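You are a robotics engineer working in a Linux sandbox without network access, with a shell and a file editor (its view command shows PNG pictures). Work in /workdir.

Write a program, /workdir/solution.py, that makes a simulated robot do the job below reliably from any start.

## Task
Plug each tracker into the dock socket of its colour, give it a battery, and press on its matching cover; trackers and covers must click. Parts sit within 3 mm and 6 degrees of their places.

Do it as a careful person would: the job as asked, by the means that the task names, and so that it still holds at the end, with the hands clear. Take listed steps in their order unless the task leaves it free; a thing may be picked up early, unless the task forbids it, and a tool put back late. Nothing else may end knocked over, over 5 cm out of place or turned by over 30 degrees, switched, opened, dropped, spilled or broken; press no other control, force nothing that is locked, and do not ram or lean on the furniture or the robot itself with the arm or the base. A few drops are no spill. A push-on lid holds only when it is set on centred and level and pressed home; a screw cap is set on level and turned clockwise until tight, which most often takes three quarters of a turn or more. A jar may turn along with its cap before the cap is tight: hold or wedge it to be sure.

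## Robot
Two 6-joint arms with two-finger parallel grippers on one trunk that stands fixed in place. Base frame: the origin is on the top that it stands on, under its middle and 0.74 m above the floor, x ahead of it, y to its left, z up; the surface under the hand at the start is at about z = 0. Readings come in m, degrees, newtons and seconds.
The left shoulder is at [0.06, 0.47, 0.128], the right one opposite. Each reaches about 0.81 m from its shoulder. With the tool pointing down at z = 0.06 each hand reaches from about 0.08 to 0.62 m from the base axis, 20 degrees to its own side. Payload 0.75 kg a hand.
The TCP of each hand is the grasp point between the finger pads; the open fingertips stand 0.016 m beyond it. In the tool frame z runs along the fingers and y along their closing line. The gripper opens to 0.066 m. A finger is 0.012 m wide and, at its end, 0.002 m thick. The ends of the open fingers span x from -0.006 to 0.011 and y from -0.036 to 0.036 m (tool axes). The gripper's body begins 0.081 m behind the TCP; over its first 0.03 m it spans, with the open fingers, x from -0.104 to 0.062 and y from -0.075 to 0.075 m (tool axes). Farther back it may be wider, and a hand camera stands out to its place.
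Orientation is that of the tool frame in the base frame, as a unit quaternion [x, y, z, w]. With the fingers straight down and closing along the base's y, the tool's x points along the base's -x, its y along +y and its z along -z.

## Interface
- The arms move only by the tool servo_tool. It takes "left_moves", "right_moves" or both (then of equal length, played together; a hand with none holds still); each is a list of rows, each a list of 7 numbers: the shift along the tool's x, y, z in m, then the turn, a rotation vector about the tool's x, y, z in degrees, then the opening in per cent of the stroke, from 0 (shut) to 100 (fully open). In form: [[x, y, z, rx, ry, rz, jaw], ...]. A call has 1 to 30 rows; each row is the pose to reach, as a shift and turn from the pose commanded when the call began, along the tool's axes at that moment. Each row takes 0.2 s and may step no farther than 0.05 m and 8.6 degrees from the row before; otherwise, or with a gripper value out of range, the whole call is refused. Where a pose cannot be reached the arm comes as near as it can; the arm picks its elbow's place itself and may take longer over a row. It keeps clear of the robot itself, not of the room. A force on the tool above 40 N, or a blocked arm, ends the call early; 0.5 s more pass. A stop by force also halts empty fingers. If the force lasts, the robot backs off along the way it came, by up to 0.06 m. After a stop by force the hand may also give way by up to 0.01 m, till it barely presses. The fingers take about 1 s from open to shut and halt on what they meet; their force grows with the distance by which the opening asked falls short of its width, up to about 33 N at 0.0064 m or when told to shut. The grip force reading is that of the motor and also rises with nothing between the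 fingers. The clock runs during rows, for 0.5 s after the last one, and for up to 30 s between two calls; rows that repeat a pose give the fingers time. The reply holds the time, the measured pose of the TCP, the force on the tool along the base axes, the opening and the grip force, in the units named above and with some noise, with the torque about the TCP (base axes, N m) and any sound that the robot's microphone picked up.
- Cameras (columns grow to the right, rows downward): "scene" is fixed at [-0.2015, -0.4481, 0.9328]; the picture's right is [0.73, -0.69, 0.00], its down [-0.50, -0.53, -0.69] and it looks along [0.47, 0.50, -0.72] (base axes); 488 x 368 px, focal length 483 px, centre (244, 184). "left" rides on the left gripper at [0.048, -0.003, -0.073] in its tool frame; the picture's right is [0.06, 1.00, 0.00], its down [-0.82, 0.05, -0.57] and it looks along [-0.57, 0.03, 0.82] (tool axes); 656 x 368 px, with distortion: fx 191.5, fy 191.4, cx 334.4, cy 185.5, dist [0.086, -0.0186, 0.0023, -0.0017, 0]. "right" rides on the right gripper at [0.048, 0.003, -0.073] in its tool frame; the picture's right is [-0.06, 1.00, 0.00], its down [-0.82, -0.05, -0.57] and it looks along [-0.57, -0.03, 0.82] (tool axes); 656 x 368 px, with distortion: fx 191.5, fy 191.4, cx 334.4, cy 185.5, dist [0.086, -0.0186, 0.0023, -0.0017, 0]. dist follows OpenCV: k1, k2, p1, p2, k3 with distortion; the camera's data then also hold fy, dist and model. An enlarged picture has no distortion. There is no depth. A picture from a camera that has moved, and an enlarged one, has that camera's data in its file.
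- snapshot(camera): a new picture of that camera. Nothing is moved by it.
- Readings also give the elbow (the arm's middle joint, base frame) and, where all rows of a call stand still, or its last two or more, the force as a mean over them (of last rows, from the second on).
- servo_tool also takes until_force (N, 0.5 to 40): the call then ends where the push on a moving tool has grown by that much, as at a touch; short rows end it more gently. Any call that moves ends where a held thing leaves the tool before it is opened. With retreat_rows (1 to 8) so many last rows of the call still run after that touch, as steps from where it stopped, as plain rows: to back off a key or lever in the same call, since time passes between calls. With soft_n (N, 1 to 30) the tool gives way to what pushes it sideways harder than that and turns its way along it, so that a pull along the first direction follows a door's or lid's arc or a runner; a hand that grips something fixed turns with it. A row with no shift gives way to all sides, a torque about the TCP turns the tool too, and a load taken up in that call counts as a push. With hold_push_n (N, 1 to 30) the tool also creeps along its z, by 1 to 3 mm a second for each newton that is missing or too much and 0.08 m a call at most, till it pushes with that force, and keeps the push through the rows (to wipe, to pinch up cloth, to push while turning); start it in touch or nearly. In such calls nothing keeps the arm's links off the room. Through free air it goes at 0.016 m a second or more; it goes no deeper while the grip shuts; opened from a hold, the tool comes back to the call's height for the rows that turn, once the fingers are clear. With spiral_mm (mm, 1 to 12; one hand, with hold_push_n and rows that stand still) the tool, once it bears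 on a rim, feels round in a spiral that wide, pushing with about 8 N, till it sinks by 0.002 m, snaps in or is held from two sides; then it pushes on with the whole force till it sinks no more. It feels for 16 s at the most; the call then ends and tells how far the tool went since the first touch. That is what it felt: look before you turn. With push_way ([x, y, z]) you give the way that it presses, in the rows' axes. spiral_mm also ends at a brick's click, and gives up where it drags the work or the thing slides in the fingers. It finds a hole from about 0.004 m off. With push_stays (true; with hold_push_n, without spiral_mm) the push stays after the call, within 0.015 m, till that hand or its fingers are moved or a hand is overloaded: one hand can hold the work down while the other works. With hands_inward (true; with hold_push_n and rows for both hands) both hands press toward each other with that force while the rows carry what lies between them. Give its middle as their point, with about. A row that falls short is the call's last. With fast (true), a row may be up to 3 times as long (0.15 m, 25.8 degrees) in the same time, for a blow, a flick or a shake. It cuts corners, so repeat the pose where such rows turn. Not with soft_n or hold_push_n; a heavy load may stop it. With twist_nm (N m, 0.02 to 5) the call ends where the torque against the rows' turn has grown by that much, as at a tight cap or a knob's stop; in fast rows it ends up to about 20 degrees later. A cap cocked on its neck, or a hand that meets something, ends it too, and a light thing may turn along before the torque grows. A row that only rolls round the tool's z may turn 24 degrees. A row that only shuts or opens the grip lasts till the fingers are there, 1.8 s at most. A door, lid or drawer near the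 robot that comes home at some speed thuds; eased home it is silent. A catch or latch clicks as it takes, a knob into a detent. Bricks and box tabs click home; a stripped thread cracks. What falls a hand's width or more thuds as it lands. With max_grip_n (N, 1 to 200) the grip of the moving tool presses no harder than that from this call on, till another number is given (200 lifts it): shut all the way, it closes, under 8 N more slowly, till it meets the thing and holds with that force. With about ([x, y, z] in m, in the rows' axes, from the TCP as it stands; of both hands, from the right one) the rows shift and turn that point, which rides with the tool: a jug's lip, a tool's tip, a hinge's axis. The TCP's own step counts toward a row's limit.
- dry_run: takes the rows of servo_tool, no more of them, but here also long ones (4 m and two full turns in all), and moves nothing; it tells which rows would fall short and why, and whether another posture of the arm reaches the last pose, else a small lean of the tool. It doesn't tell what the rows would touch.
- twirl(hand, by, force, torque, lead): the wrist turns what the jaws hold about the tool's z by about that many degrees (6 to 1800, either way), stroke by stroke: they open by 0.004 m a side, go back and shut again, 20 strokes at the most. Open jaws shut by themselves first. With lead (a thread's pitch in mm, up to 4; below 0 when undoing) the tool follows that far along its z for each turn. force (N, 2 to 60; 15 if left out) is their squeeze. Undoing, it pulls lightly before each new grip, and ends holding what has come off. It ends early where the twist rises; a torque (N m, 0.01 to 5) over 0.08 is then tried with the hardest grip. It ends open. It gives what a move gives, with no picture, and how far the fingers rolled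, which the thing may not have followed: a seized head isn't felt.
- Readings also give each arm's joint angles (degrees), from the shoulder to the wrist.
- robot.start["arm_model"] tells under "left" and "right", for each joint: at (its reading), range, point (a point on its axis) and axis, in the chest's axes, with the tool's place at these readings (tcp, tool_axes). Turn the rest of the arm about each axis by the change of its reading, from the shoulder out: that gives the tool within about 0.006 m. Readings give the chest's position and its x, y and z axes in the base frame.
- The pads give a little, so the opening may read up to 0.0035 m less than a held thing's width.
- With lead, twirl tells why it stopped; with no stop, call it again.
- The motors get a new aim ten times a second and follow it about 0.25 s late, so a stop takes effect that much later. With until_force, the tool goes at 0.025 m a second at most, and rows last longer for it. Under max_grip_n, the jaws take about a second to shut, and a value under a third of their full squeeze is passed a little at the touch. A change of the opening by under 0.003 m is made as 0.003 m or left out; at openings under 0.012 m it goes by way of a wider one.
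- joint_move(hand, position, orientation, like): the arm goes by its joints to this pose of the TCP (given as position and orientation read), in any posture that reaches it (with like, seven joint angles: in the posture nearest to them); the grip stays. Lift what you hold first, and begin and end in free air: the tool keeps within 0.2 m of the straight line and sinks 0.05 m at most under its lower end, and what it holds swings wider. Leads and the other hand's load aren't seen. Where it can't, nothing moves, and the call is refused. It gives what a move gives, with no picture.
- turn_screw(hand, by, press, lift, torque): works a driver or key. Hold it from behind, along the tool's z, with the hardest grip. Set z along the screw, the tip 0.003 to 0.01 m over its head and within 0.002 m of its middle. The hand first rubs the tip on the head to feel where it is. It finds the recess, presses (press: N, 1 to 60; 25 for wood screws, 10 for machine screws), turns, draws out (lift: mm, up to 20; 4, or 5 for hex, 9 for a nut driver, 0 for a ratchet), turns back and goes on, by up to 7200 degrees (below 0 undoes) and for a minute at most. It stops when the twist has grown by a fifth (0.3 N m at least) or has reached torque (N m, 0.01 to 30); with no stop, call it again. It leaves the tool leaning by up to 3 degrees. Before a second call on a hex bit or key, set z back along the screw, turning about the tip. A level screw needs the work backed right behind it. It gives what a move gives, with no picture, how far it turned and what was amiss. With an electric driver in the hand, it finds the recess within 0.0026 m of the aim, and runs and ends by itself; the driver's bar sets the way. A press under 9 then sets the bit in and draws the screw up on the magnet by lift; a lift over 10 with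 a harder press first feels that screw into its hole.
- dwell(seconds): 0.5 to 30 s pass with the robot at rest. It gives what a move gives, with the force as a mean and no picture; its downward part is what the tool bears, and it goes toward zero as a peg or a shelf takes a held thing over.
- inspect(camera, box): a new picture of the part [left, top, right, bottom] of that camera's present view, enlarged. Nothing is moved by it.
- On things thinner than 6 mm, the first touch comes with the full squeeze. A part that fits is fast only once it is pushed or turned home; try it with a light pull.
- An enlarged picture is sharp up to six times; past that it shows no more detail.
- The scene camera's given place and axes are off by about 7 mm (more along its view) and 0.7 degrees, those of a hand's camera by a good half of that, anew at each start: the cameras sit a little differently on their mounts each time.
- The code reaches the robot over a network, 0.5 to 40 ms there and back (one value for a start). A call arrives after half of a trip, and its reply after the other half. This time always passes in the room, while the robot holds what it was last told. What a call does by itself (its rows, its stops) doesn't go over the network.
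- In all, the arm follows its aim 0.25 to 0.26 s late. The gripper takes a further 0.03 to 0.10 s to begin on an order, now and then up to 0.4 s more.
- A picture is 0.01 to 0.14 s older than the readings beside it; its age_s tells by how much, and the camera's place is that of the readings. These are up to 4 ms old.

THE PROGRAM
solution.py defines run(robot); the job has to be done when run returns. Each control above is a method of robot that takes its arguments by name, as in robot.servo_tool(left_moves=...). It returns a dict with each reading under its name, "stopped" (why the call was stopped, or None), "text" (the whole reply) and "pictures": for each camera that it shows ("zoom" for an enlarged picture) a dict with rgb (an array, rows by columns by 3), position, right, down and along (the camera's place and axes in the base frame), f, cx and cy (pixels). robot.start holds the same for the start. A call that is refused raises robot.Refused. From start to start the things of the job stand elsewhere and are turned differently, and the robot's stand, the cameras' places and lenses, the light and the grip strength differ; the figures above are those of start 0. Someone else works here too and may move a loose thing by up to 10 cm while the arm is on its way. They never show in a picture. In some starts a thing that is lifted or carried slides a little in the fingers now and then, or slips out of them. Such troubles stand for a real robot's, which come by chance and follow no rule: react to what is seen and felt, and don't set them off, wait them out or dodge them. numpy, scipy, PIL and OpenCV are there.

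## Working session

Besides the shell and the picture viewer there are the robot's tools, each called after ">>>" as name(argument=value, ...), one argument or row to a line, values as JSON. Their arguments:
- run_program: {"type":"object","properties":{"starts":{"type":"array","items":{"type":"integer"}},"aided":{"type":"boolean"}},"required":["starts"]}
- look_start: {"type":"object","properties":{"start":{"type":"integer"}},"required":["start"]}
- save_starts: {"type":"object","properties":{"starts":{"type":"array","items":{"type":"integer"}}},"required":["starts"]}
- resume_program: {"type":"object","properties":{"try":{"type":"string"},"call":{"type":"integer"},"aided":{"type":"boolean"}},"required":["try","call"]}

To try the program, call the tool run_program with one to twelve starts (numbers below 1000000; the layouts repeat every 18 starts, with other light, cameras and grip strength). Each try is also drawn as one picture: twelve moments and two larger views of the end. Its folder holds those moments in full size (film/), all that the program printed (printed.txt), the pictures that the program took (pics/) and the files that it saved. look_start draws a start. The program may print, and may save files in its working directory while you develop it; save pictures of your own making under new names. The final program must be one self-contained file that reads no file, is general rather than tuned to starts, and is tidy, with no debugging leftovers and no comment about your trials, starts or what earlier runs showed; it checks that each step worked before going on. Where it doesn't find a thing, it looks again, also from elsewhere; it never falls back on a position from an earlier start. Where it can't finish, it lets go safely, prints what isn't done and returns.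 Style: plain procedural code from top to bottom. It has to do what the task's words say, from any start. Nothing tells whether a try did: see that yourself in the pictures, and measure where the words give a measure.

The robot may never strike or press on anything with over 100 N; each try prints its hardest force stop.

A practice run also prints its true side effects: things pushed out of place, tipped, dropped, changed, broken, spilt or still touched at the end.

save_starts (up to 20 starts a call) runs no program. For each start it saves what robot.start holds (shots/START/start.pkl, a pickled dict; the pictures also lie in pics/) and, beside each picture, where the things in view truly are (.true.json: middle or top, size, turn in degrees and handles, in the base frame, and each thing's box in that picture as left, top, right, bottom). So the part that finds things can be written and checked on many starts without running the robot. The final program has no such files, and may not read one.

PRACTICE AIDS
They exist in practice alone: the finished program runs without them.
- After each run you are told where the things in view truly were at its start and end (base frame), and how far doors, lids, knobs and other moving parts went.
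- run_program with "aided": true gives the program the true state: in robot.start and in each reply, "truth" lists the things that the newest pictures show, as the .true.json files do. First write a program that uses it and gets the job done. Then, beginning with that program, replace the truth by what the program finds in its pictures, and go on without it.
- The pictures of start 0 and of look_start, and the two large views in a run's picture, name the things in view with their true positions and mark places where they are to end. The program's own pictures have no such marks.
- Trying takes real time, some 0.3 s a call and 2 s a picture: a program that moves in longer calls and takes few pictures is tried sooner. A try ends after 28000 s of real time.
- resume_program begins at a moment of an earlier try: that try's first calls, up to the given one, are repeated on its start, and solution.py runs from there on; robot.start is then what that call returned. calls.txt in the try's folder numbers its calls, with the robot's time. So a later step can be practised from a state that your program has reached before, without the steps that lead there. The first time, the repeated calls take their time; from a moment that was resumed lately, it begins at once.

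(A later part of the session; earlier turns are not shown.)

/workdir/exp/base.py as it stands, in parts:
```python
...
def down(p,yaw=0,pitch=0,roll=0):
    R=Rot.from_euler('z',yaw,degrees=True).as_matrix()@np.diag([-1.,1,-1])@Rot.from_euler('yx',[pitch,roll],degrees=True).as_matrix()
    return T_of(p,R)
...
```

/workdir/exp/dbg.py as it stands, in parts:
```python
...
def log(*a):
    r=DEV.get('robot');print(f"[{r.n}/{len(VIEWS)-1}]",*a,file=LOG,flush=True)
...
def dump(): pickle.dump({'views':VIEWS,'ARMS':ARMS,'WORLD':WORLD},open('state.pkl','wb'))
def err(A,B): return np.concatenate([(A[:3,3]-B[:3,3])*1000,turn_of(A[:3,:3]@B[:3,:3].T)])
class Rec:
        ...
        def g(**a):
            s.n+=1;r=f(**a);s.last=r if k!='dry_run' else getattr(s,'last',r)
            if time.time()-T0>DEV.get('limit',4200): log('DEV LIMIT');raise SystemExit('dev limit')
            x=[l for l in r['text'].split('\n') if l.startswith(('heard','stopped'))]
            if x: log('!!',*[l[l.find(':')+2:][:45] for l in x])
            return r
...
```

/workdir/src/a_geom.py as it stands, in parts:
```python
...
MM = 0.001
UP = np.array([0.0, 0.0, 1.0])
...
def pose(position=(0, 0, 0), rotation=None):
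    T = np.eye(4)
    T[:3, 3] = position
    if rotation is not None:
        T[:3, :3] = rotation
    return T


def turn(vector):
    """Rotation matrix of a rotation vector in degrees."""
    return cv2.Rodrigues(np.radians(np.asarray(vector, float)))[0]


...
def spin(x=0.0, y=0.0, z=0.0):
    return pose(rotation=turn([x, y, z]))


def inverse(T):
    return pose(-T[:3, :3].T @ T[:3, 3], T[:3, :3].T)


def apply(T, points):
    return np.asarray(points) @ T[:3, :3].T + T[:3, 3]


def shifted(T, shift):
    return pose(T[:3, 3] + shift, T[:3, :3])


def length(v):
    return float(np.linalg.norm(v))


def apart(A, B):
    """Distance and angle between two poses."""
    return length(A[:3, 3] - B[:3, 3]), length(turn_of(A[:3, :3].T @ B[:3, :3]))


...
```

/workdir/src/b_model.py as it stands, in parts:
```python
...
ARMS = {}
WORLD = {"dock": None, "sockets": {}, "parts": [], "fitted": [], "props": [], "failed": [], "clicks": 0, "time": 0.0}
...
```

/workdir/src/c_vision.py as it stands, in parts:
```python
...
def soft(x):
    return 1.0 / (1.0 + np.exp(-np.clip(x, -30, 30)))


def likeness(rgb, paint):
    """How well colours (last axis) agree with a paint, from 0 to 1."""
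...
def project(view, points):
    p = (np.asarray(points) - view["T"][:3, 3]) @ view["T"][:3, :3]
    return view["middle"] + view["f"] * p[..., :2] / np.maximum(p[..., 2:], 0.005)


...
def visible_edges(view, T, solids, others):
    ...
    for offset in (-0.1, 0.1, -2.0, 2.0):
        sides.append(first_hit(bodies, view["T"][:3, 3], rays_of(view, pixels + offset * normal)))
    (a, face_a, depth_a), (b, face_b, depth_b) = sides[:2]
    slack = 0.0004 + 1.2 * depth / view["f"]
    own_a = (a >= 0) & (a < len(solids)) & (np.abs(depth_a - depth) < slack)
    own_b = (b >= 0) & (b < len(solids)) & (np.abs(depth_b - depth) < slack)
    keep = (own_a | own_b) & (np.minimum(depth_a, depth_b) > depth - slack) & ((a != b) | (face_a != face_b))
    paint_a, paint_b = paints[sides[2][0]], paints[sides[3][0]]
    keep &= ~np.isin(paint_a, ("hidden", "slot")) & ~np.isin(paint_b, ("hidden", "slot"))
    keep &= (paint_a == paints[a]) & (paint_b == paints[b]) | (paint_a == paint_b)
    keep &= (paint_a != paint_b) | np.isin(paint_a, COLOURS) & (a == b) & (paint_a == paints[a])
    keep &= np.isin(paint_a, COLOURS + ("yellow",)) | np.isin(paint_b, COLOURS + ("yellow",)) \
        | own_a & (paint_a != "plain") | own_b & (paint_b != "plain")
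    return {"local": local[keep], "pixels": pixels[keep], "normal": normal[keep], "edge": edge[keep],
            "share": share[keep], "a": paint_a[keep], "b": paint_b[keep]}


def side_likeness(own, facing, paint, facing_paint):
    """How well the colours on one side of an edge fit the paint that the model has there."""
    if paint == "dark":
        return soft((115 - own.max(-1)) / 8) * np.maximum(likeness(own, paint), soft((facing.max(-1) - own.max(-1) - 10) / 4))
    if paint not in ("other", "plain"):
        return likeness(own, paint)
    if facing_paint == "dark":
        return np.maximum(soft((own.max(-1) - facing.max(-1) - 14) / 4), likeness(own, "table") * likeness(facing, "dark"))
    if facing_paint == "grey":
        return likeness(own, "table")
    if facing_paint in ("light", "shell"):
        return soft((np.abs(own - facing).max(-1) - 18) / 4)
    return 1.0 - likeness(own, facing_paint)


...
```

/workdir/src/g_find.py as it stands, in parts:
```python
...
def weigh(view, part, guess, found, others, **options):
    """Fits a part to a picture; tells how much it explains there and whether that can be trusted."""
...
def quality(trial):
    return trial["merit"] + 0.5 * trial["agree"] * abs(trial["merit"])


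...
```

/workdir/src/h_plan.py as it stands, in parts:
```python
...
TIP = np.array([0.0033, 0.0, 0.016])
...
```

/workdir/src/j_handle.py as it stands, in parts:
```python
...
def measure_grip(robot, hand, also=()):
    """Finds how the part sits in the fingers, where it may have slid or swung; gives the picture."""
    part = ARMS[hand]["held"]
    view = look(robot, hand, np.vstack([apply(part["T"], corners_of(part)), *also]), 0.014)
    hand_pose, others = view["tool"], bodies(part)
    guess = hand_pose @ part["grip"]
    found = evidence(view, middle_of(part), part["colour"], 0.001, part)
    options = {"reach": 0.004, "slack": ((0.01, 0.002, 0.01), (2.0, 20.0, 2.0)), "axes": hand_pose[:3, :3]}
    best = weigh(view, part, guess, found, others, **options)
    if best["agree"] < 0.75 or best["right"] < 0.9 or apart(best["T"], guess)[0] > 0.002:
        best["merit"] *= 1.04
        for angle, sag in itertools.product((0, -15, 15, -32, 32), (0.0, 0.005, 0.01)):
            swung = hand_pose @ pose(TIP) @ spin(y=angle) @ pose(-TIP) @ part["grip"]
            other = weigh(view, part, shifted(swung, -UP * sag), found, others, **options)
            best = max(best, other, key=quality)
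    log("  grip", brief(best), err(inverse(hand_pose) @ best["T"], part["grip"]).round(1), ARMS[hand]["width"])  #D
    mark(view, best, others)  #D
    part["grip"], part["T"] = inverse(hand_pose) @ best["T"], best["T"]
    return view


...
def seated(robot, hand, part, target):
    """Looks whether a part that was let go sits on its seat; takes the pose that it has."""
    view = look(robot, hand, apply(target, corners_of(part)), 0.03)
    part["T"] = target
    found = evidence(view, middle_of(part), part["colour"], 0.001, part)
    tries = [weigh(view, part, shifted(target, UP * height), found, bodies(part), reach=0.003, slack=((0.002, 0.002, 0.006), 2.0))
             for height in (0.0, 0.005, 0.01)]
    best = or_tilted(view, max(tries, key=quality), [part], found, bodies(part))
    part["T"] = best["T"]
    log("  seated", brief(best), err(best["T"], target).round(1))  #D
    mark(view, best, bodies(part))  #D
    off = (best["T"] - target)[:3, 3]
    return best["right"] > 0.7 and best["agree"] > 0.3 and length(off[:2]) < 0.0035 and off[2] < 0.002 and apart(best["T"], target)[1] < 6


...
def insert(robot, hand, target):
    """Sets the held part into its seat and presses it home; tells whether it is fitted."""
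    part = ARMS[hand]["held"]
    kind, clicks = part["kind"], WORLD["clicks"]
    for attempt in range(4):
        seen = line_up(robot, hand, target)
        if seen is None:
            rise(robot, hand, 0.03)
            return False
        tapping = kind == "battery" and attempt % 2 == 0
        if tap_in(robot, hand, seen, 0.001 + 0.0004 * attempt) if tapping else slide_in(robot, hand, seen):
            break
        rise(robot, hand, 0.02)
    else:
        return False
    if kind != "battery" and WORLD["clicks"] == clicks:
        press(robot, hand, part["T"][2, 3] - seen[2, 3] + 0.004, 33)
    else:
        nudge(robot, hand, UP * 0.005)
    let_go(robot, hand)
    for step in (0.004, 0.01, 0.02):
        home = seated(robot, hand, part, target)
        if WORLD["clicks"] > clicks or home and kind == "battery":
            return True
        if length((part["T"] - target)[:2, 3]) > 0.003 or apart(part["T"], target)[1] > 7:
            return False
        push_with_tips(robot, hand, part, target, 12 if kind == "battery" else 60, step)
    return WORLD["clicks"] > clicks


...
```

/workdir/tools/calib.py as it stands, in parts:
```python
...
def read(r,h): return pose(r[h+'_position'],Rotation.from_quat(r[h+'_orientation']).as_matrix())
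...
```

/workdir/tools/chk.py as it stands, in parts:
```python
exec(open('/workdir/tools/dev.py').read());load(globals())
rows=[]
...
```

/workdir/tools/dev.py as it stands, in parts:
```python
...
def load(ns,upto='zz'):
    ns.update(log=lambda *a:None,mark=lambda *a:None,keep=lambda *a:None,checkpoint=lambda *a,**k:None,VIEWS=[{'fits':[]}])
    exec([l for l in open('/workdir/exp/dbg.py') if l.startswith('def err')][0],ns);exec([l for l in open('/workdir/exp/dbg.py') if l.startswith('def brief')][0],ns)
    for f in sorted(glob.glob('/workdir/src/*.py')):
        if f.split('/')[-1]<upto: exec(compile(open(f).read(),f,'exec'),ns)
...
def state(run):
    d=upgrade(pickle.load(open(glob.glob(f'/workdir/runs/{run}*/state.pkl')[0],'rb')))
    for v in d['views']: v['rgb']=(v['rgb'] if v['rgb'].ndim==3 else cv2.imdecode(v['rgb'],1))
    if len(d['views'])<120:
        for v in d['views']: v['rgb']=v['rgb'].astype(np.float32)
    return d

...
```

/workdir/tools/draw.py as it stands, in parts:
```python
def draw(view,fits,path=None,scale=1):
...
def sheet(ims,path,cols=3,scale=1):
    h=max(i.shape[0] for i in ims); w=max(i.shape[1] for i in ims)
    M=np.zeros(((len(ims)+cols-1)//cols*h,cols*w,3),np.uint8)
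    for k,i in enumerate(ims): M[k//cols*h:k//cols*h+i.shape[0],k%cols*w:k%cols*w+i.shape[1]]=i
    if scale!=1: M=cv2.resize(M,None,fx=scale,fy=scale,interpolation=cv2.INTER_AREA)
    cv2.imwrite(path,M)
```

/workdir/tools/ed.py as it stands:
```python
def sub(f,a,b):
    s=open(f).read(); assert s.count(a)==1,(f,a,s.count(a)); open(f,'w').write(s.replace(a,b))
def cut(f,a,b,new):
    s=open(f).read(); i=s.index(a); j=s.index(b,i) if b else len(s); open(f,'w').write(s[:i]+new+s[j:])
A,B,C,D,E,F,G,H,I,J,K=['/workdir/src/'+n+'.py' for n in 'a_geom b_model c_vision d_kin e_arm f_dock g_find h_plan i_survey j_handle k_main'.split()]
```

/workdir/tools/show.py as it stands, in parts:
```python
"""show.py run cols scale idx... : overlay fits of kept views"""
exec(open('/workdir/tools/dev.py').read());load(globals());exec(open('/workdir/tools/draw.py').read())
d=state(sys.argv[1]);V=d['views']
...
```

View /workdir/view/a.png

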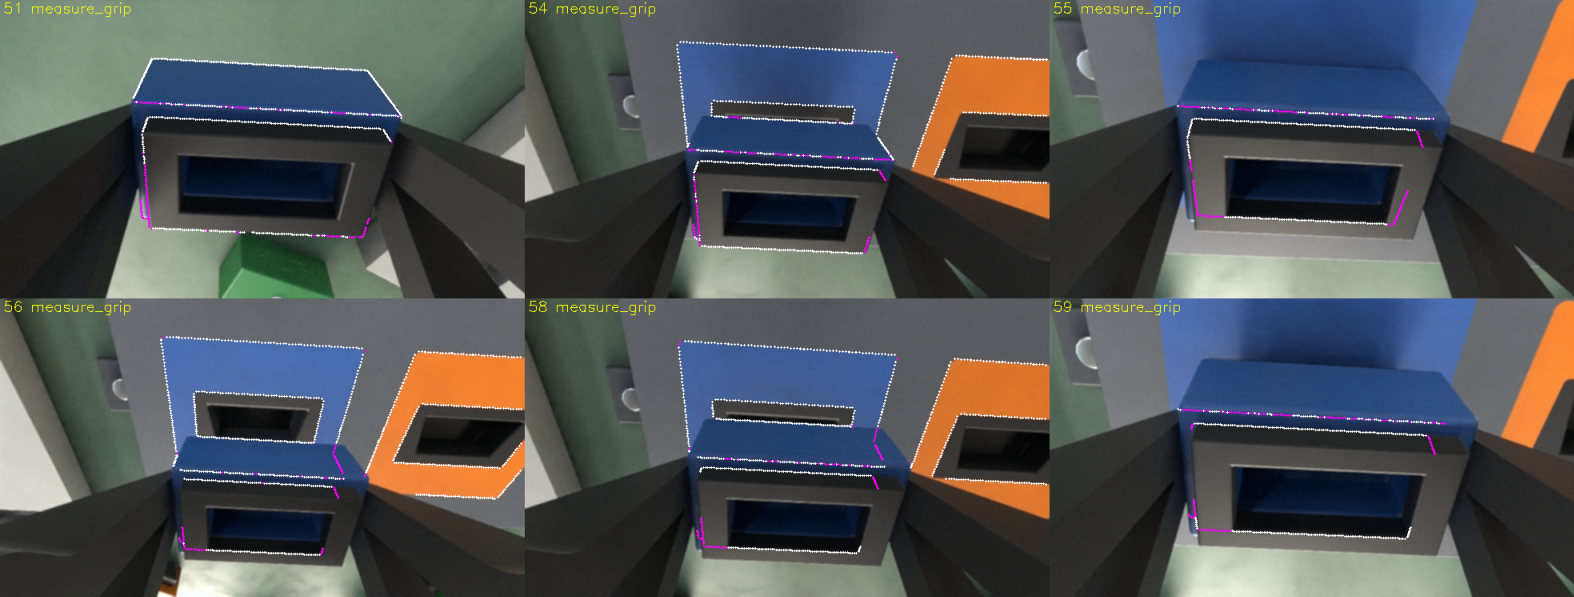

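```bash
cd /workdir && cat tools/dev.py tools/draw.py && python3 - <<'EOF'
import glob,re
import numpy as np
for f in sorted(glob.glob('runs/031_*/log.txt')+glob.glob('runs/027_*/log.txt')):
    out=[];n=0
    for l in open(f):
        m=re.match(r'\[(\d+)/(\d+)\]\s+grip (\w+) (\w+) .* a([\d.]+) r([\d.]+) v[\d.]+ m(-?\d+) (\w+) \[(.*)\]',l)
        if m:
            n+=1
            e=np.array(m[9].split(),float)
            if np.linalg.norm(e[:3])>3 or abs(e[4])>5: out.append(f"{m[2]}:{m[3]}{m[4]} a{m[5]} z{e[2]:.0f} x{e[0]:.0f} {e[4]:.0f}deg")
    print(f.split('/')[1],n,' | '.join(out))
EOF
```

```text
import glob,pickle,numpy as np,cv2,sys
np.set_printoptions(precision=3,suppress=True,linewidth=200)
def load(ns,upto='zz'):
    ns.update(log=lambda *a:None,mark=lambda *a:None,keep=lambda *a:None,checkpoint=lambda *a,**k:None,VIEWS=[{'fits':[]}])
    exec([l for l in open('/workdir/exp/dbg.py') if l.startswith('def err')][0],ns);exec([l for l in open('/workdir/exp/dbg.py') if l.startswith('def brief')][0],ns)
    for f in sorted(glob.glob('/workdir/src/*.py')):
        if f.split('/')[-1]<upto: exec(compile(open(f).read(),f,'exec'),ns)
def pics(run):
    L=pickle.load(open(f'/workdir/runs/{run}/log.pkl','rb'));o={}
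    for tag,r,c in L:
        if isinstance(r.get('pictures'),dict) and r['pictures'] and tag not in('mv','jm','start','dw'):
            o[tag]=(list(r['pictures'].values())[0],c)
    return o
def state(run):
    d=upgrade(pickle.load(open(glob.glob(f'/workdir/runs/{run}*/state.pkl')[0],'rb')))
    for v in d['views']: v['rgb']=(v['rgb'] if v['rgb'].ndim==3 else cv2.imdecode(v['rgb'],1))
    if len(d['views'])<120:
        for v in d['views']: v['rgb']=v['rgb'].astype(np.float32)
    return d

def upgrade(x):
    if isinstance(x,dict):
        if 'planes' in x and 'radius' not in x:
            c=x['corners'];x['middle']=c.mean(0);x['radius']=np.linalg.norm(c-c.mean(0),axis=1).max()
        else:
            for v in x.values(): upgrade(v)
    elif isinstance(x,(list,tuple)):
        for v in x: upgrade(v)
    return x
def draw(view,fits,path=None,scale=1):
    im=np.clip(view['rgb'],0,255).astype(np.uint8)[:,:,::-1].copy()
    if scale!=1: im=cv2.resize(im,None,fx=scale,fy=scale,interpolation=cv2.INTER_CUBIC)
    for T,solids,others in fits:
        p=visible_edges(view,T,solids,others)
        if len(p['local'])==0: continue
        off,sure=find_edges(view,p,max(2,0.0005/pixel_size(view,T)))
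        for u,o,s in zip(p['pixels'],off,sure):
            q=np.round((u+0.5)*scale-0.5).astype(int)
            cv2.circle(im,(int(q[0]),int(q[1])),1,(255,255,255) if s>0.2 and abs(o)<1.4 else (255,0,255),-1)
    if path: cv2.imwrite(path,im)
    return im
def sheet(ims,path,cols=3,scale=1):
    h=max(i.shape[0] for i in ims); w=max(i.shape[1] for i in ims)
    M=np.zeros(((len(ims)+cols-1)//cols*h,cols*w,3),np.uint8)
    for k,i in enumerate(ims): M[k//cols*h:k//cols*h+i.shape[0],k%cols*w:k%cols*w+i.shape[1]]=i
    if scale!=1: M=cv2.resize(M,None,fx=scale,fy=scale,interpolation=cv2.INTER_AREA)
    cv2.imwrite(path,M)
027_start200 63 
027_start201 75 66:traor a0.99 z6 x-4 1deg | 72:traor a0.98 z3 x0 0deg | 116:batye a0.95 z4 x0 0deg | 135:covor a0.99 z3 x0 1deg | 154:covgr a0.91 z-1 x-2 -9deg | 169:covbl a0.92 z-3 x-4 -17deg
027_start202 74 139:covgr a0.94 z-2 x-2 -11deg
027_start203 72 86:tragr a0.50 z8 x8 28deg | 87:tragr a0.82 z-8 x-7 -27deg
027_start204 73 68:traor a0.99 z4 x-0 -0deg | 103:batye a1.00 z4 x0 0deg | 121:batye a0.81 z4 x-1 -3deg | 132:batye a0.87 z3 x1 6deg | 136:batye a0.95 z3 x1 5deg | 154:covgr a0.63 z3 x1 2deg
027_start205 70 71:traor a0.97 z4 x-1 -4deg | 86:tragr a0.54 z4 x3 3deg | 160:covor a0.99 z4 x-1 0deg | 162:covor a0.98 z-2 x-2 -8deg
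027_start206 72 
027_start207 58 51:trabl a0.91 z4 x-0 -0deg
027_start208 71 
027_start209 73 64:traor a0.48 z-0 x-3 -16deg | 105:traor a0.99 z-2 x-3 -18deg
027_start210 69 59:traor a0.64 z2 x3 0deg | 77:tragr a0.96 z3 x0 -4deg | 90:tragr a0.86 z4 x0 -0deg | 138:covor a0.86 z3 x0 3deg | 163:covbl a0.76 z3 x0 2deg
027_start211 75 154:covgr a0.89 z-2 x-2 -11deg
031_start1007 68 145:covgr a0.89 z-2 x0 -6deg
031_start1009 81 55:trabl a0.71 z5 x3 10deg | 56:trabl a0.78 z4 x-6 -6deg
031_start1014 79 67:traor a0.83 z3 x-1 -5deg | 139:covgr a0.93 z-0 x-1 -5deg | 142:covgr a0.72 z-0 x-1 -7deg | 145:covgr a0.99 z-2 x-1 -10deg
031_start1015 66 87:tragr a0.65 z2 x3 4deg | 125:batye a0.66 z3 x0 1deg
031_start1016 75 
031_start1017 57 150:covbl a0.85 z-1 x1 6deg
031_start1018 66 
031_start1019 66 
031_start1020 66 109:batye a0.91 z4 x-1 1deg
031_start1021 74 66:traor a0.96 z3 x4 2deg | 149:covgr a0.84 z5 x-0 -2deg | 168:covbl a0.78 z5 x1 3deg
```

```bash
cd /workdir && cat > tools/multi.py <<'EOF'
"""multi.py cols width run:idx,idx ... : overlay fits of kept views of several runs"""
exec(open('/workdir/tools/dev.py').read());load(globals());exec(open('/workdir/tools/draw.py').read())
ims=[];W=int(sys.argv[2])
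for a in sys.argv[3:]:
    run,ids=a.split(':');V=state(run)['views']
    for i in ids.split(','):
        v=V[int(i)];v['rgb']=v['rgb'].astype(np.float32);im=draw(v,v.get('fits',[]))
        im=cv2.resize(im,None,fx=W/im.shape[1],fy=W/im.shape[1],interpolation=cv2.INTER_AREA)[:int(W*0.6)]
        cv2.putText(im,f"{run[-4:]} {i} {v['tag']}",(4,14),0,.45,(0,255,255),1);ims.append(im)
sheet(ims,'/workdir/view/a.png',int(sys.argv[1]))
EOF
python3 tools/multi.py 4 400 027_start203:86,87 027_start204:154 027_start205:86 027_start209:64 027_start210:59,163 031_start1014:67,138,142 031_start1015:87,125 031_start1017:150 031_start1021:66,149,168
```

```text
(no output)
```

View /workdir/view/a.png

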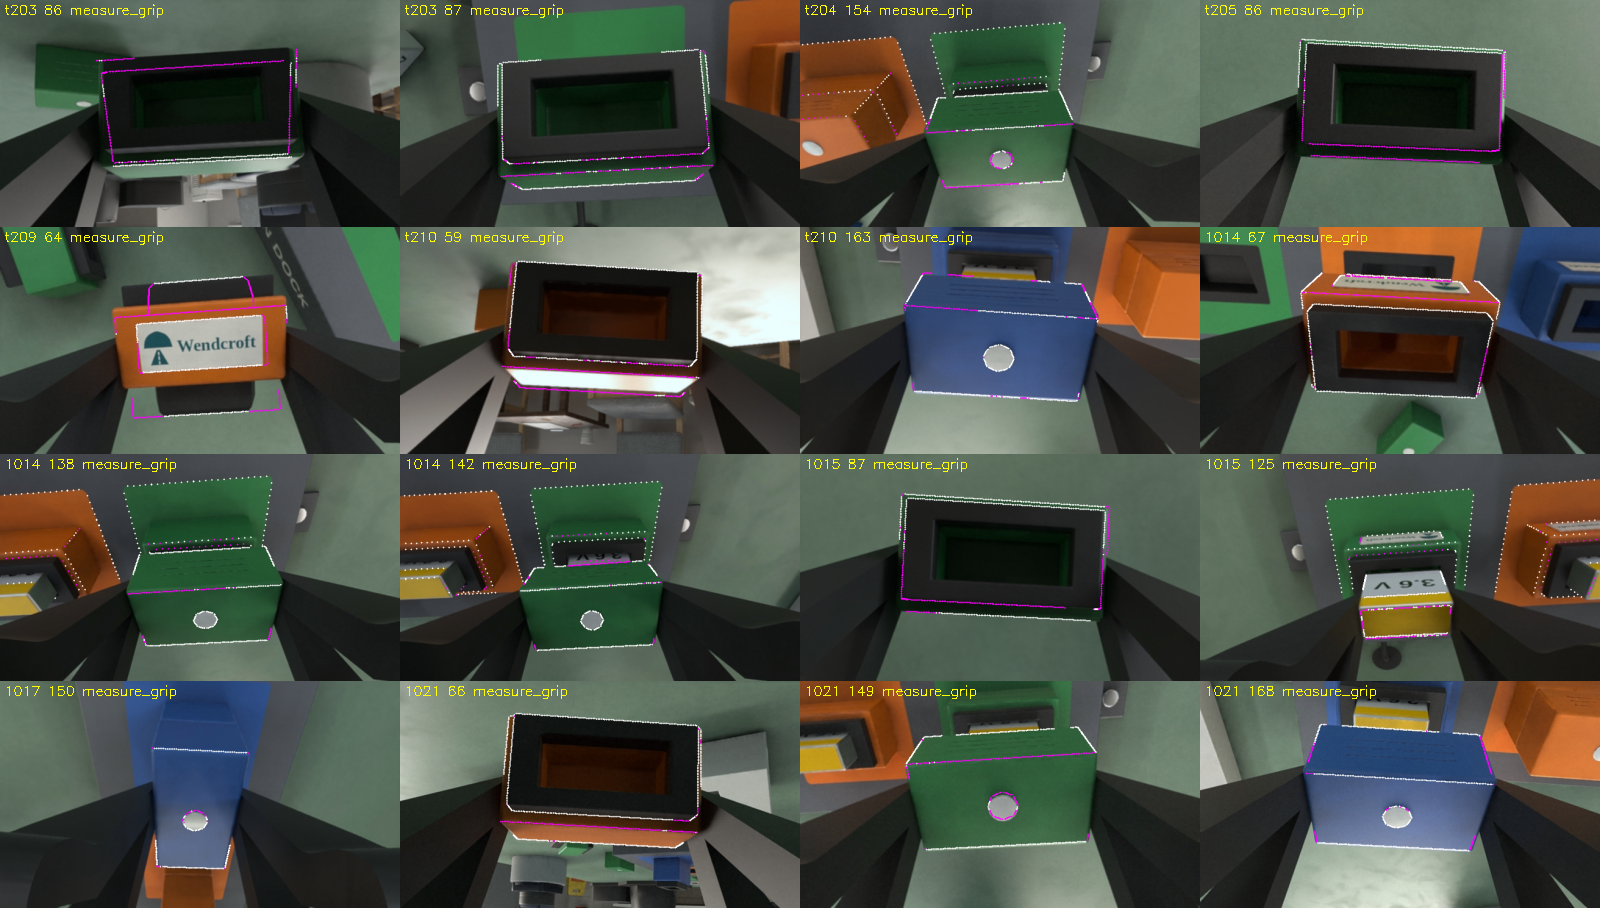

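```bash
cd /workdir && nproc && cat > tools/regrip.py <<'EOF'
"""regrip.py srcdir out.pkl runs... : reruns measure_grip on the kept tracker views"""
import sys,re,os
os.environ['OMP_NUM_THREADS']='1';os.environ['OPENBLAS_NUM_THREADS']='1'
src=sys.argv[1]
exec(open('/workdir/tools/dev.py').read().replace("/workdir/src/",src+"/"));load(globals())
cv2.setNumThreads(1)
from multiprocessing import Pool
def one(run):
    global look,bodies,mark
    d=state(run);V=d['views'];res={}
    for l in open(glob.glob(f'/workdir/runs/{run}*/log.txt')[0]):
        m=re.match(r'\[(\d+)/(\d+)\]\s+grip (\w+) (\w+) .* a([\d.]+) r([\d.]+) v[\d.]+ m(-?\d+) (\w+) \[(.*)\]',l)
        if not m or m[3] not in os.environ.get('KINDS','tra'): continue
        i=int(m[2]);v=V[i];v['rgb']=v['rgb'].astype(np.float32);T,_,others=v['fits'][0]
        e=np.array(m[9].split(),float);g=inverse(v['tool'])@T
        old=pose(g[:3,3]-e[:3]/1000,turn(e[3:]).T@g[:3,:3])
        part={'kind':{'tra':'tracker','cov':'cover','bat':'battery'}[m[3]],'colour':{'bl':'blue','or':'orange','gr':'green','ye':'yellow'}[m[4]],'grip':old,'T':v['tool']@old}
        ARMS['left']={'held':part,'width':0.05}
        look=lambda *a,**k:v;bodies=lambda w=None:others;got=[]
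        mark=lambda view,p,o:got.append(p)
        measure_grip(None,'left')
        b=got[0];res[(run,i)]={'T':b['T'],'agree':b['agree'],'merit':b['merit'],'right':b['right'],'jump':err(part['grip'],old),'grip':part['grip'],'part':part}
        v['rgb']=None
    return res
runs=[r.split('/')[-1] for p in sys.argv[3:] for r in sorted(glob.glob('/workdir/runs/'+p+'*'))]
out={}
with Pool(int(os.environ.get('NP',4))) as P:
    for r in P.imap_unordered(one,runs): out.update(r)
pickle.dump(out,open(sys.argv[2],'wb'));print(len(out))
EOF
time python3 tools/regrip.py /workdir/backup/src_031 /tmp/g0.pkl 031_ 027_; grep -h " seated" runs/031_*/log.txt runs/027_*/log.txt runs/029_*/log.txt | grep POOR | sed 's/  */ /g' | cut -c1-130 | head -40
```

```text
2
704
[267/60] seated tra bl [343. 33. 31.] up(0, 0, 1) a0.10 r0.72 v1.00 m-152 POOR [ 1.2 -0.5 -4. 0. 0.7 -0.1]
[303/61] seated tra bl [342. 34. 39.] up(0, 0, 1) a0.27 r0.62 v1.00 m-258 POOR [ 0.1 0.5 4. -1.8 0.2 -2.4]
[331/62] seated tra bl [343. 34. 30.] up(0, 0, 1) a0.12 r0.74 v1.00 m-141 POOR [ 1.5 -0.1 -5.1 0.1 0.7 -0. ]
real	3m29.684s
user	6m49.586s
sys	0m1.870s
```

```bash
cd /workdir && cat > /tmp/slot.py <<'EOF'
exec(open('/workdir/tools/dev.py').read());load(globals());exec(open('/workdir/tools/draw.py').read())
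ims=[]
for run,ids in (('031_start1009',(51,54)),('031_start1015',(87,)),('031_start1014',(67,)),('031_start1021',(66,)),('027_start203',(87,))):
    V=state(run)['views']
    for i in ids:
        v=V[i];T=v['fits'][0][0]
        c=np.array([(x,y,30.05) for x,y in ((-15.6,-6.7),(15.6,-6.7),(15.6,6.7),(-15.6,6.7))])*MM
        p=project(v,apply(T,c));lo=(p.min(0)-35).astype(int).clip(0);hi=(p.max(0)+35).astype(int)
        im=np.clip(v['rgb'][lo[1]:hi[1],lo[0]:hi[0],::-1].astype(float)/255,0,1)**0.6*255
        s=500/im.shape[1];im=cv2.resize(im.astype(np.uint8),None,fx=s,fy=s,interpolation=cv2.INTER_CUBIC)
        for a,b in zip(p,np.roll(p,1,0)):
            for t in np.linspace(0,1,12):
                q=((a+(b-a)*t-lo+0.5)*s-0.5).round().astype(int);cv2.circle(im,(int(q[0]),int(q[1])),1,(0,255,255),-1)
        ims.append(im)
sheet(ims,'/workdir/view/a.png',3)
EOF
python3 /tmp/slot.py
```

```text
(no output)
```

View /workdir/view/a.png

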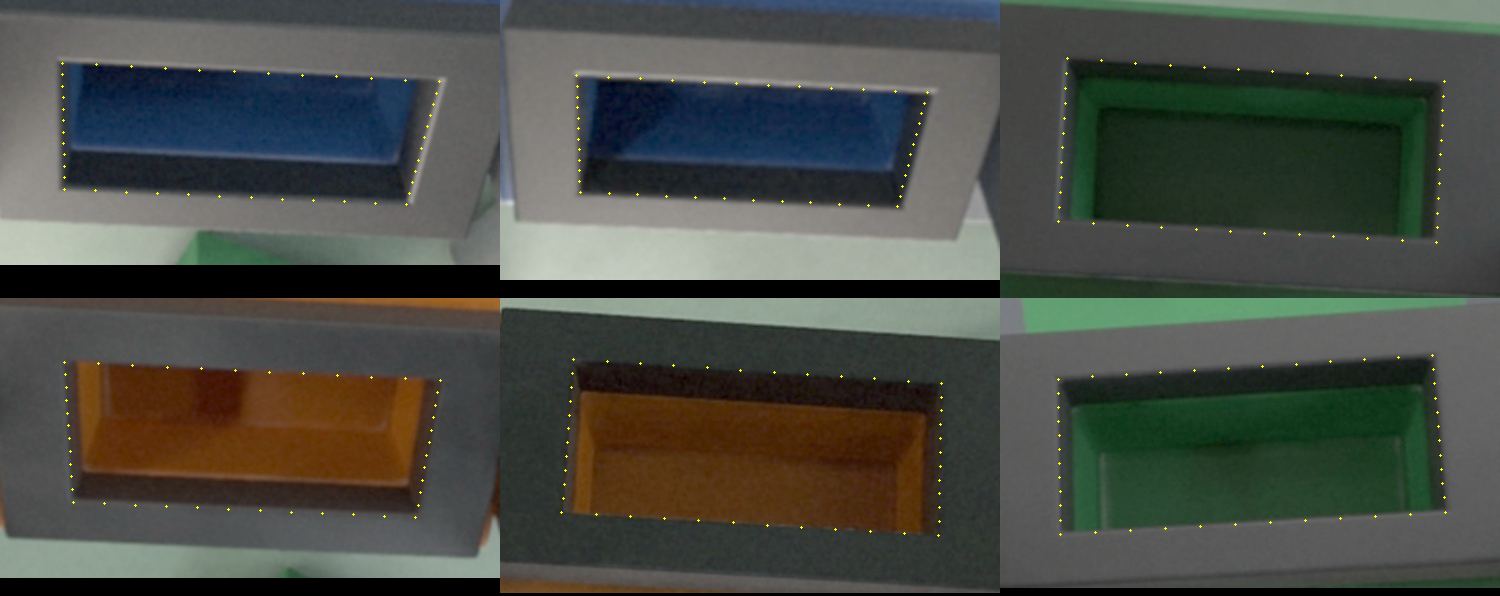

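```bash
cd /workdir && rm -rf /tmp/srcA && cp -r src /tmp/srcA && python3 - <<'EOF'
f='/tmp/srcA/j_handle.py';s=open(f).read()
s=s.replace('''        best["merit"] *= 1.04
''','''        first = dict(best)
        best["merit"] *= 1.04
''').replace('''            best = max(best, other, key=quality)
''','''            best = max(best, other, key=quality)
        best["first"] = first
''')
open(f,'w').write(s)
f='/workdir/tools/regrip.py';s=open(f).read()
s=s.replace("'part':part}","'part':part,'first':b.get('first')}")
open(f,'w').write(s)
EOF
time KINDS=tra,cov,bat NP=2 python3 tools/regrip.py /tmp/srcA /tmp/g0.pkl 031_ 027_ && python3 - <<'EOF'
exec(open('/workdir/tools/dev.py').read());load(globals())
G=pickle.load(open('/tmp/g0.pkl','rb'))
for k,r in sorted(G.items()):
    f=r['first']
    if f is not None:
        w,a=apart(f['T'],r['T'])
        if w>0.0015 or a>3: print(k[0][-4:],k[1],r['part']['kind'][:3],f"first a{f['agree']:.2f} m{f['merit']:.0f} -> a{r['agree']:.2f} m{r['merit']:.0f} ratio {quality(r)/quality(f):.2f} moved {w*1000:.1f}mm {a:.0f}deg")
EOF
```

```text
1543
t203 86 tra first a0.40 m1415 -> a0.50 m1438 ratio 1.06 moved 11.0mm 28deg
t203 87 tra first a0.43 m716 -> a0.81 m1141 ratio 1.84 moved 2.8mm 0deg
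t204 134 bat first a0.63 m430 -> a0.69 m437 ratio 1.04 moved 0.8mm 3deg
t205 88 tra first a0.56 m1511 -> a0.56 m1627 ratio 1.08 moved 8.2mm 1deg
1007 138 cov first a0.66 m1686 -> a0.80 m1722 ratio 1.07 moved 1.1mm 3deg
1007 142 cov first a0.71 m1672 -> a0.81 m1695 ratio 1.05 moved 0.6mm 3deg
1009 55 tra first a0.68 m909 -> a0.68 m976 ratio 1.07 moved 9.1mm 5deg
1009 56 tra first a0.50 m963 -> a0.77 m997 ratio 1.15 moved 7.4mm 7deg
1009 126 bat first a0.59 m505 -> a0.68 m514 ratio 1.06 moved 1.7mm 1deg
1021 66 tra first a0.55 m961 -> a0.96 m1461 ratio 1.77 moved 0.3mm 7deg
real	6m23.852s
user	12m26.184s
sys	0m1.424s
```

```bash
cd /workdir && cat > /tmp/v.py <<'EOF'
exec(open('/workdir/tools/dev.py').read());load(globals());exec(open('/workdir/tools/draw.py').read())
G=pickle.load(open('/tmp/g0.pkl','rb'));ims=[]
for k in (('031_start1009',55),('027_start205',88),('027_start203',86)):
    v=state(k[0])['views'][k[1]];v['rgb']=v['rgb'].astype(np.float32);r=G[k];_,s,o=v['fits'][0]
    old=pose(r['grip'][:3,3]-r['jump'][:3]/1000,turn(r['jump'][3:]).T@r['grip'][:3,:3])
    print(k,err(inverse(v['tool'])@r['first']['T'],old).round(1),r['jump'].round(1))
    for T in (v['tool']@old,r['first']['T'],r['T']):
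        im=draw(v,[(T,s,o)]);ims.append(cv2.resize(im,None,fx=480/im.shape[1],fy=480/im.shape[1],interpolation=cv2.INTER_AREA))
sheet(ims,'/workdir/view/a.png',3)
EOF
python3 /tmp/v.py
```

```text
('031_start1009', 55) [ 1.7 -0.5 -1.   1.2  2.5  0.7] [-0.3 -2.4  7.7  0.4  7.2  0.2]
('027_start205', 88) [ 2.4  1.9 -7.5 -0.6 -0.5 -0.2] [ 0.   0.   0.1 -0.1 -0.   0. ]
('027_start203', 86) [ 0.5  0.  -0.4  0.6  0.3  0.4] [ 7.9  0.2  7.8  0.1 27.8 -0.1]
```

View /workdir/view/a.png

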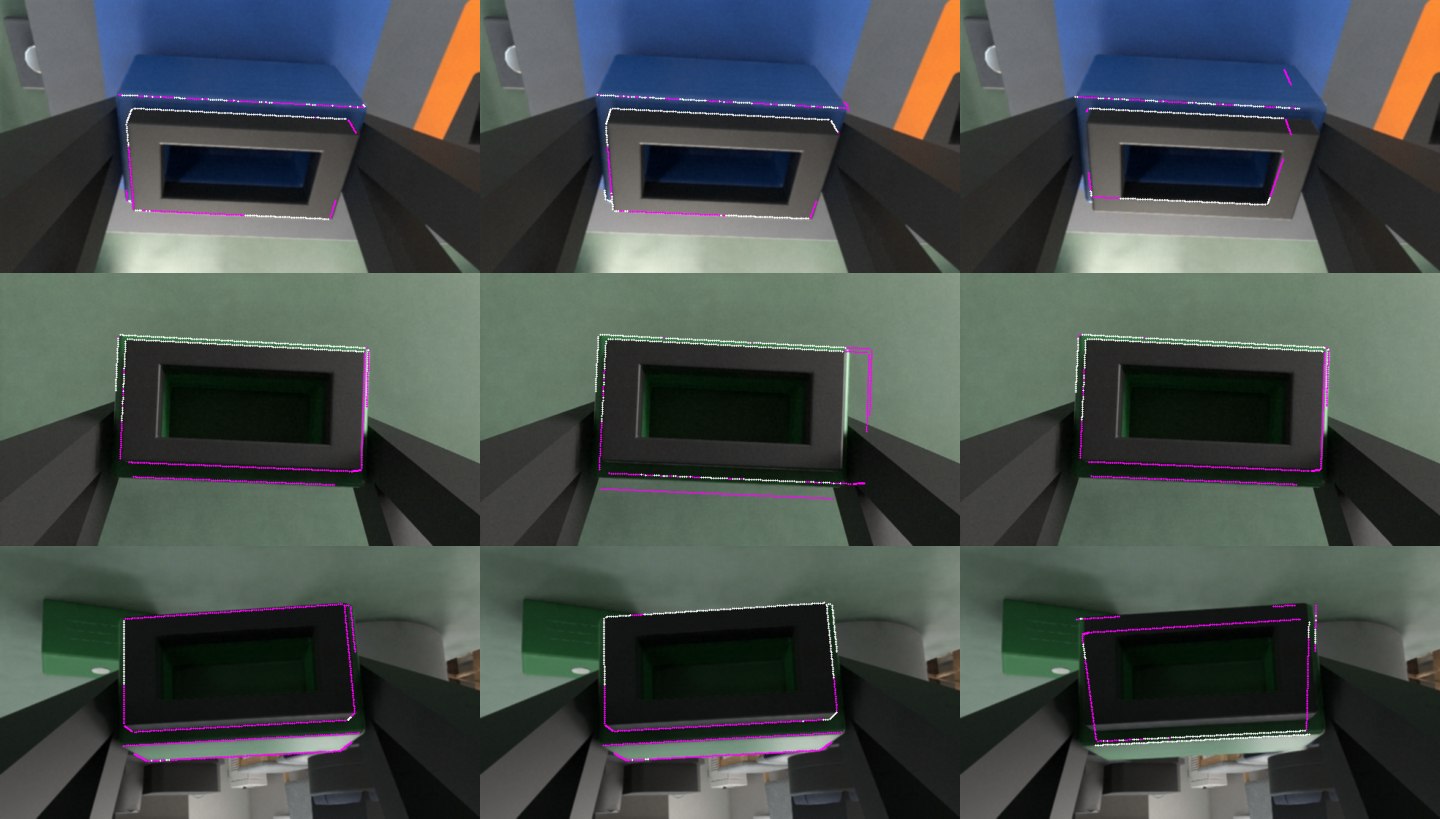

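```bash
cd /workdir && cat > /tmp/e2.py <<'EOF'
exec(open('/workdir/tools/ed.py').read())
sub(J, '''    best = weigh(view, part, guess, found, others, **options)
    if best["agree"] < 0.75 or best["right"] < 0.9 or apart(best["T"], guess)[0] > 0.002:
        best["merit"] *= 1.04
        for angle, sag in itertools.product((0, -15, 15, -32, 32), (0.0, 0.005, 0.01)):
            swung = hand_pose @ pose(TIP) @ spin(y=angle) @ pose(-TIP) @ part["grip"]
            other = weigh(view, part, shifted(swung, -UP * sag), found, others, **options)
            best = max(best, other, key=quality)
''', '''    tries = [weigh(view, part, guess, found, others, **options)]
    if tries[0]["agree"] < 0.75 or tries[0]["right"] < 0.9 or apart(tries[0]["T"], guess)[0] > 0.002:
        for angle, slide in list(itertools.product((0, -15, 15, -32, 32), (0.0, 0.005, 0.01)))[1:]:
            swung = hand_pose @ pose(TIP) @ spin(y=angle) @ pose(-TIP) @ part["grip"]
            tries.append(weigh(view, part, shifted(swung, -UP * slide), found, others, **options))
    best = max(tries, key=lambda trial: quality(trial) / (1 + 20 * apart(trial["T"], guess)[0]))
''')
sub(J, '''    """Looks whether a part that was let go sits on its seat; takes the pose that it has."""''',
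       '''    """Takes the pose of a part that was let go; tells whether it stands in its seat, and whether all the way down."""''')
sub(J, '''    off = (best["T"] - target)[:3, 3]
    return best["right"] > 0.7 and best["agree"] > 0.3 and length(off[:2]) < 0.0035 and off[2] < 0.002 and apart(best["T"], target)[1] < 6
''', '''    off, angle = (best["T"] - target)[:3, 3], apart(best["T"], target)[1]
    stands = best["agree"] > 0.3 and length(off[:2]) < 0.0035 and angle < 7
    return stands, stands and best["right"] > 0.7 and off[2] < 0.002 and angle < 6
''')
sub(J, '''        home = seated(robot, hand, part, target)
        if WORLD["clicks"] > clicks or home and kind == "battery":
            return True
        if length((part["T"] - target)[:2, 3]) > 0.003 or apart(part["T"], target)[1] > 7:
            return False
''', '''        stands, home = seated(robot, hand, part, target)
        if WORLD["clicks"] > clicks or home and kind == "battery":
            return True
        if not stands:
            return False
''')
EOF
python3 /tmp/e2.py && rm -rf /tmp/srcB && cp -r src /tmp/srcB && python3 - <<'EOF'
f='/tmp/srcB/c_vision.py';s=open(f).read()
s=s.replace('''    keep &= ~np.isin(paint_a, ("hidden", "slot")) & ~np.isin(paint_b, ("hidden", "slot"))
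''','''    keep &= (paint_a != "hidden") & (paint_b != "hidden")
    keep &= (paint_a != "slot") & (paint_b != "slot") | (paint_a == "dark") | (paint_b == "dark")
''').replace('''    if paint == "dark":
        return soft((115''','''    if paint == "slot":
        return soft((facing.mean(-1) - own.mean(-1) - 4) / 2)
    if facing_paint == "slot":
        return likeness(own, "plain")
    if paint == "dark":
        return soft((115''')
open(f,'w').write(s)
EOF
NP=2 python3 tools/regrip.py /workdir/src /tmp/g1.pkl 031_ 027_ && NP=2 python3 tools/regrip.py /tmp/srcB /tmp/g2.pkl 031_ 027_ && cat > /tmp/cmp.py <<'EOF'
exec(open('/workdir/tools/dev.py').read());load(globals())
for n in sys.argv[1:]:
    G={k:r for k,r in pickle.load(open(f'/tmp/{n}.pkl','rb')).items() if r['part']['kind']=='tracker'}
    D=[];big=[]
    for k,r in sorted(G.items()):
        p=G.get((k[0],k[1]-1))
        if p and p['part']['colour']==r['part']['colour']:
            e=err(r['grip'],p['grip']);D.append([length(e[:3]),length(e[3:])])
            if D[-1][0]>2.5 or D[-1][1]>4: big.append(f"{k[0][-4:]}:{k[1]}({D[-1][0]:.0f},{D[-1][1]:.0f})")
    D=np.array(D);A=np.array([r['agree'] for r in G.values()])
    print(n,len(D),'way pct',np.percentile(D[:,0],[50,75,90,95]).round(2),'deg',np.percentile(D[:,1],[50,75,90,95]).round(2),'agree',np.percentile(A,[1,5,25,50]).round(2));print('  ',*big)
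EOF
python3 /tmp/cmp.py g0 g1 g2
```

```text
704
704
g0 413 way pct [0.18 0.41 1.09 1.97] deg [0.31 0.55 1.58 2.46] agree [0.5  0.65 0.82 0.9 ]
   t201:66(7,1) t203:87(11,27) t204:68(4,1) t205:62(3,4) t205:71(4,4) t205:86(6,2) t207:51(4,0) t207:73(3,0) t209:105(4,18) t210:77(3,4) 1009:55(8,7) 1009:56(3,3) 1009:59(3,3) 1014:67(4,5) 1015:87(4,4) 1018:67(3,3) 1020:60(3,1)
g1 413 way pct [0.18 0.41 1.08 1.93] deg [0.31 0.53 1.53 2.34] agree [0.49 0.66 0.82 0.9 ]
   t201:66(7,1) t204:68(4,1) t205:62(3,4) t205:71(4,4) t205:86(6,2) t207:51(4,0) t207:73(3,0) t209:105(4,18) t210:77(3,4) 1009:56(12,2) 1009:59(3,3) 1014:67(4,5) 1015:87(4,4) 1018:67(3,3) 1020:60(3,1)
g2 413 way pct [0.2  0.4  0.79 1.8 ] deg [0.34 0.65 1.1  2.2 ] agree [0.5  0.65 0.79 0.86]
   t201:66(7,1) t204:68(3,1) t205:62(3,3) t205:71(4,4) t205:86(4,3) t207:51(4,0) t209:105(4,18) t210:47(3,5) t210:77(3,4) 1009:56(7,12) 1009:57(8,7) 1009:59(6,6) 1014:67(4,4) 1015:87(4,4) 1018:67(3,10) 1020:60(3,1)
```

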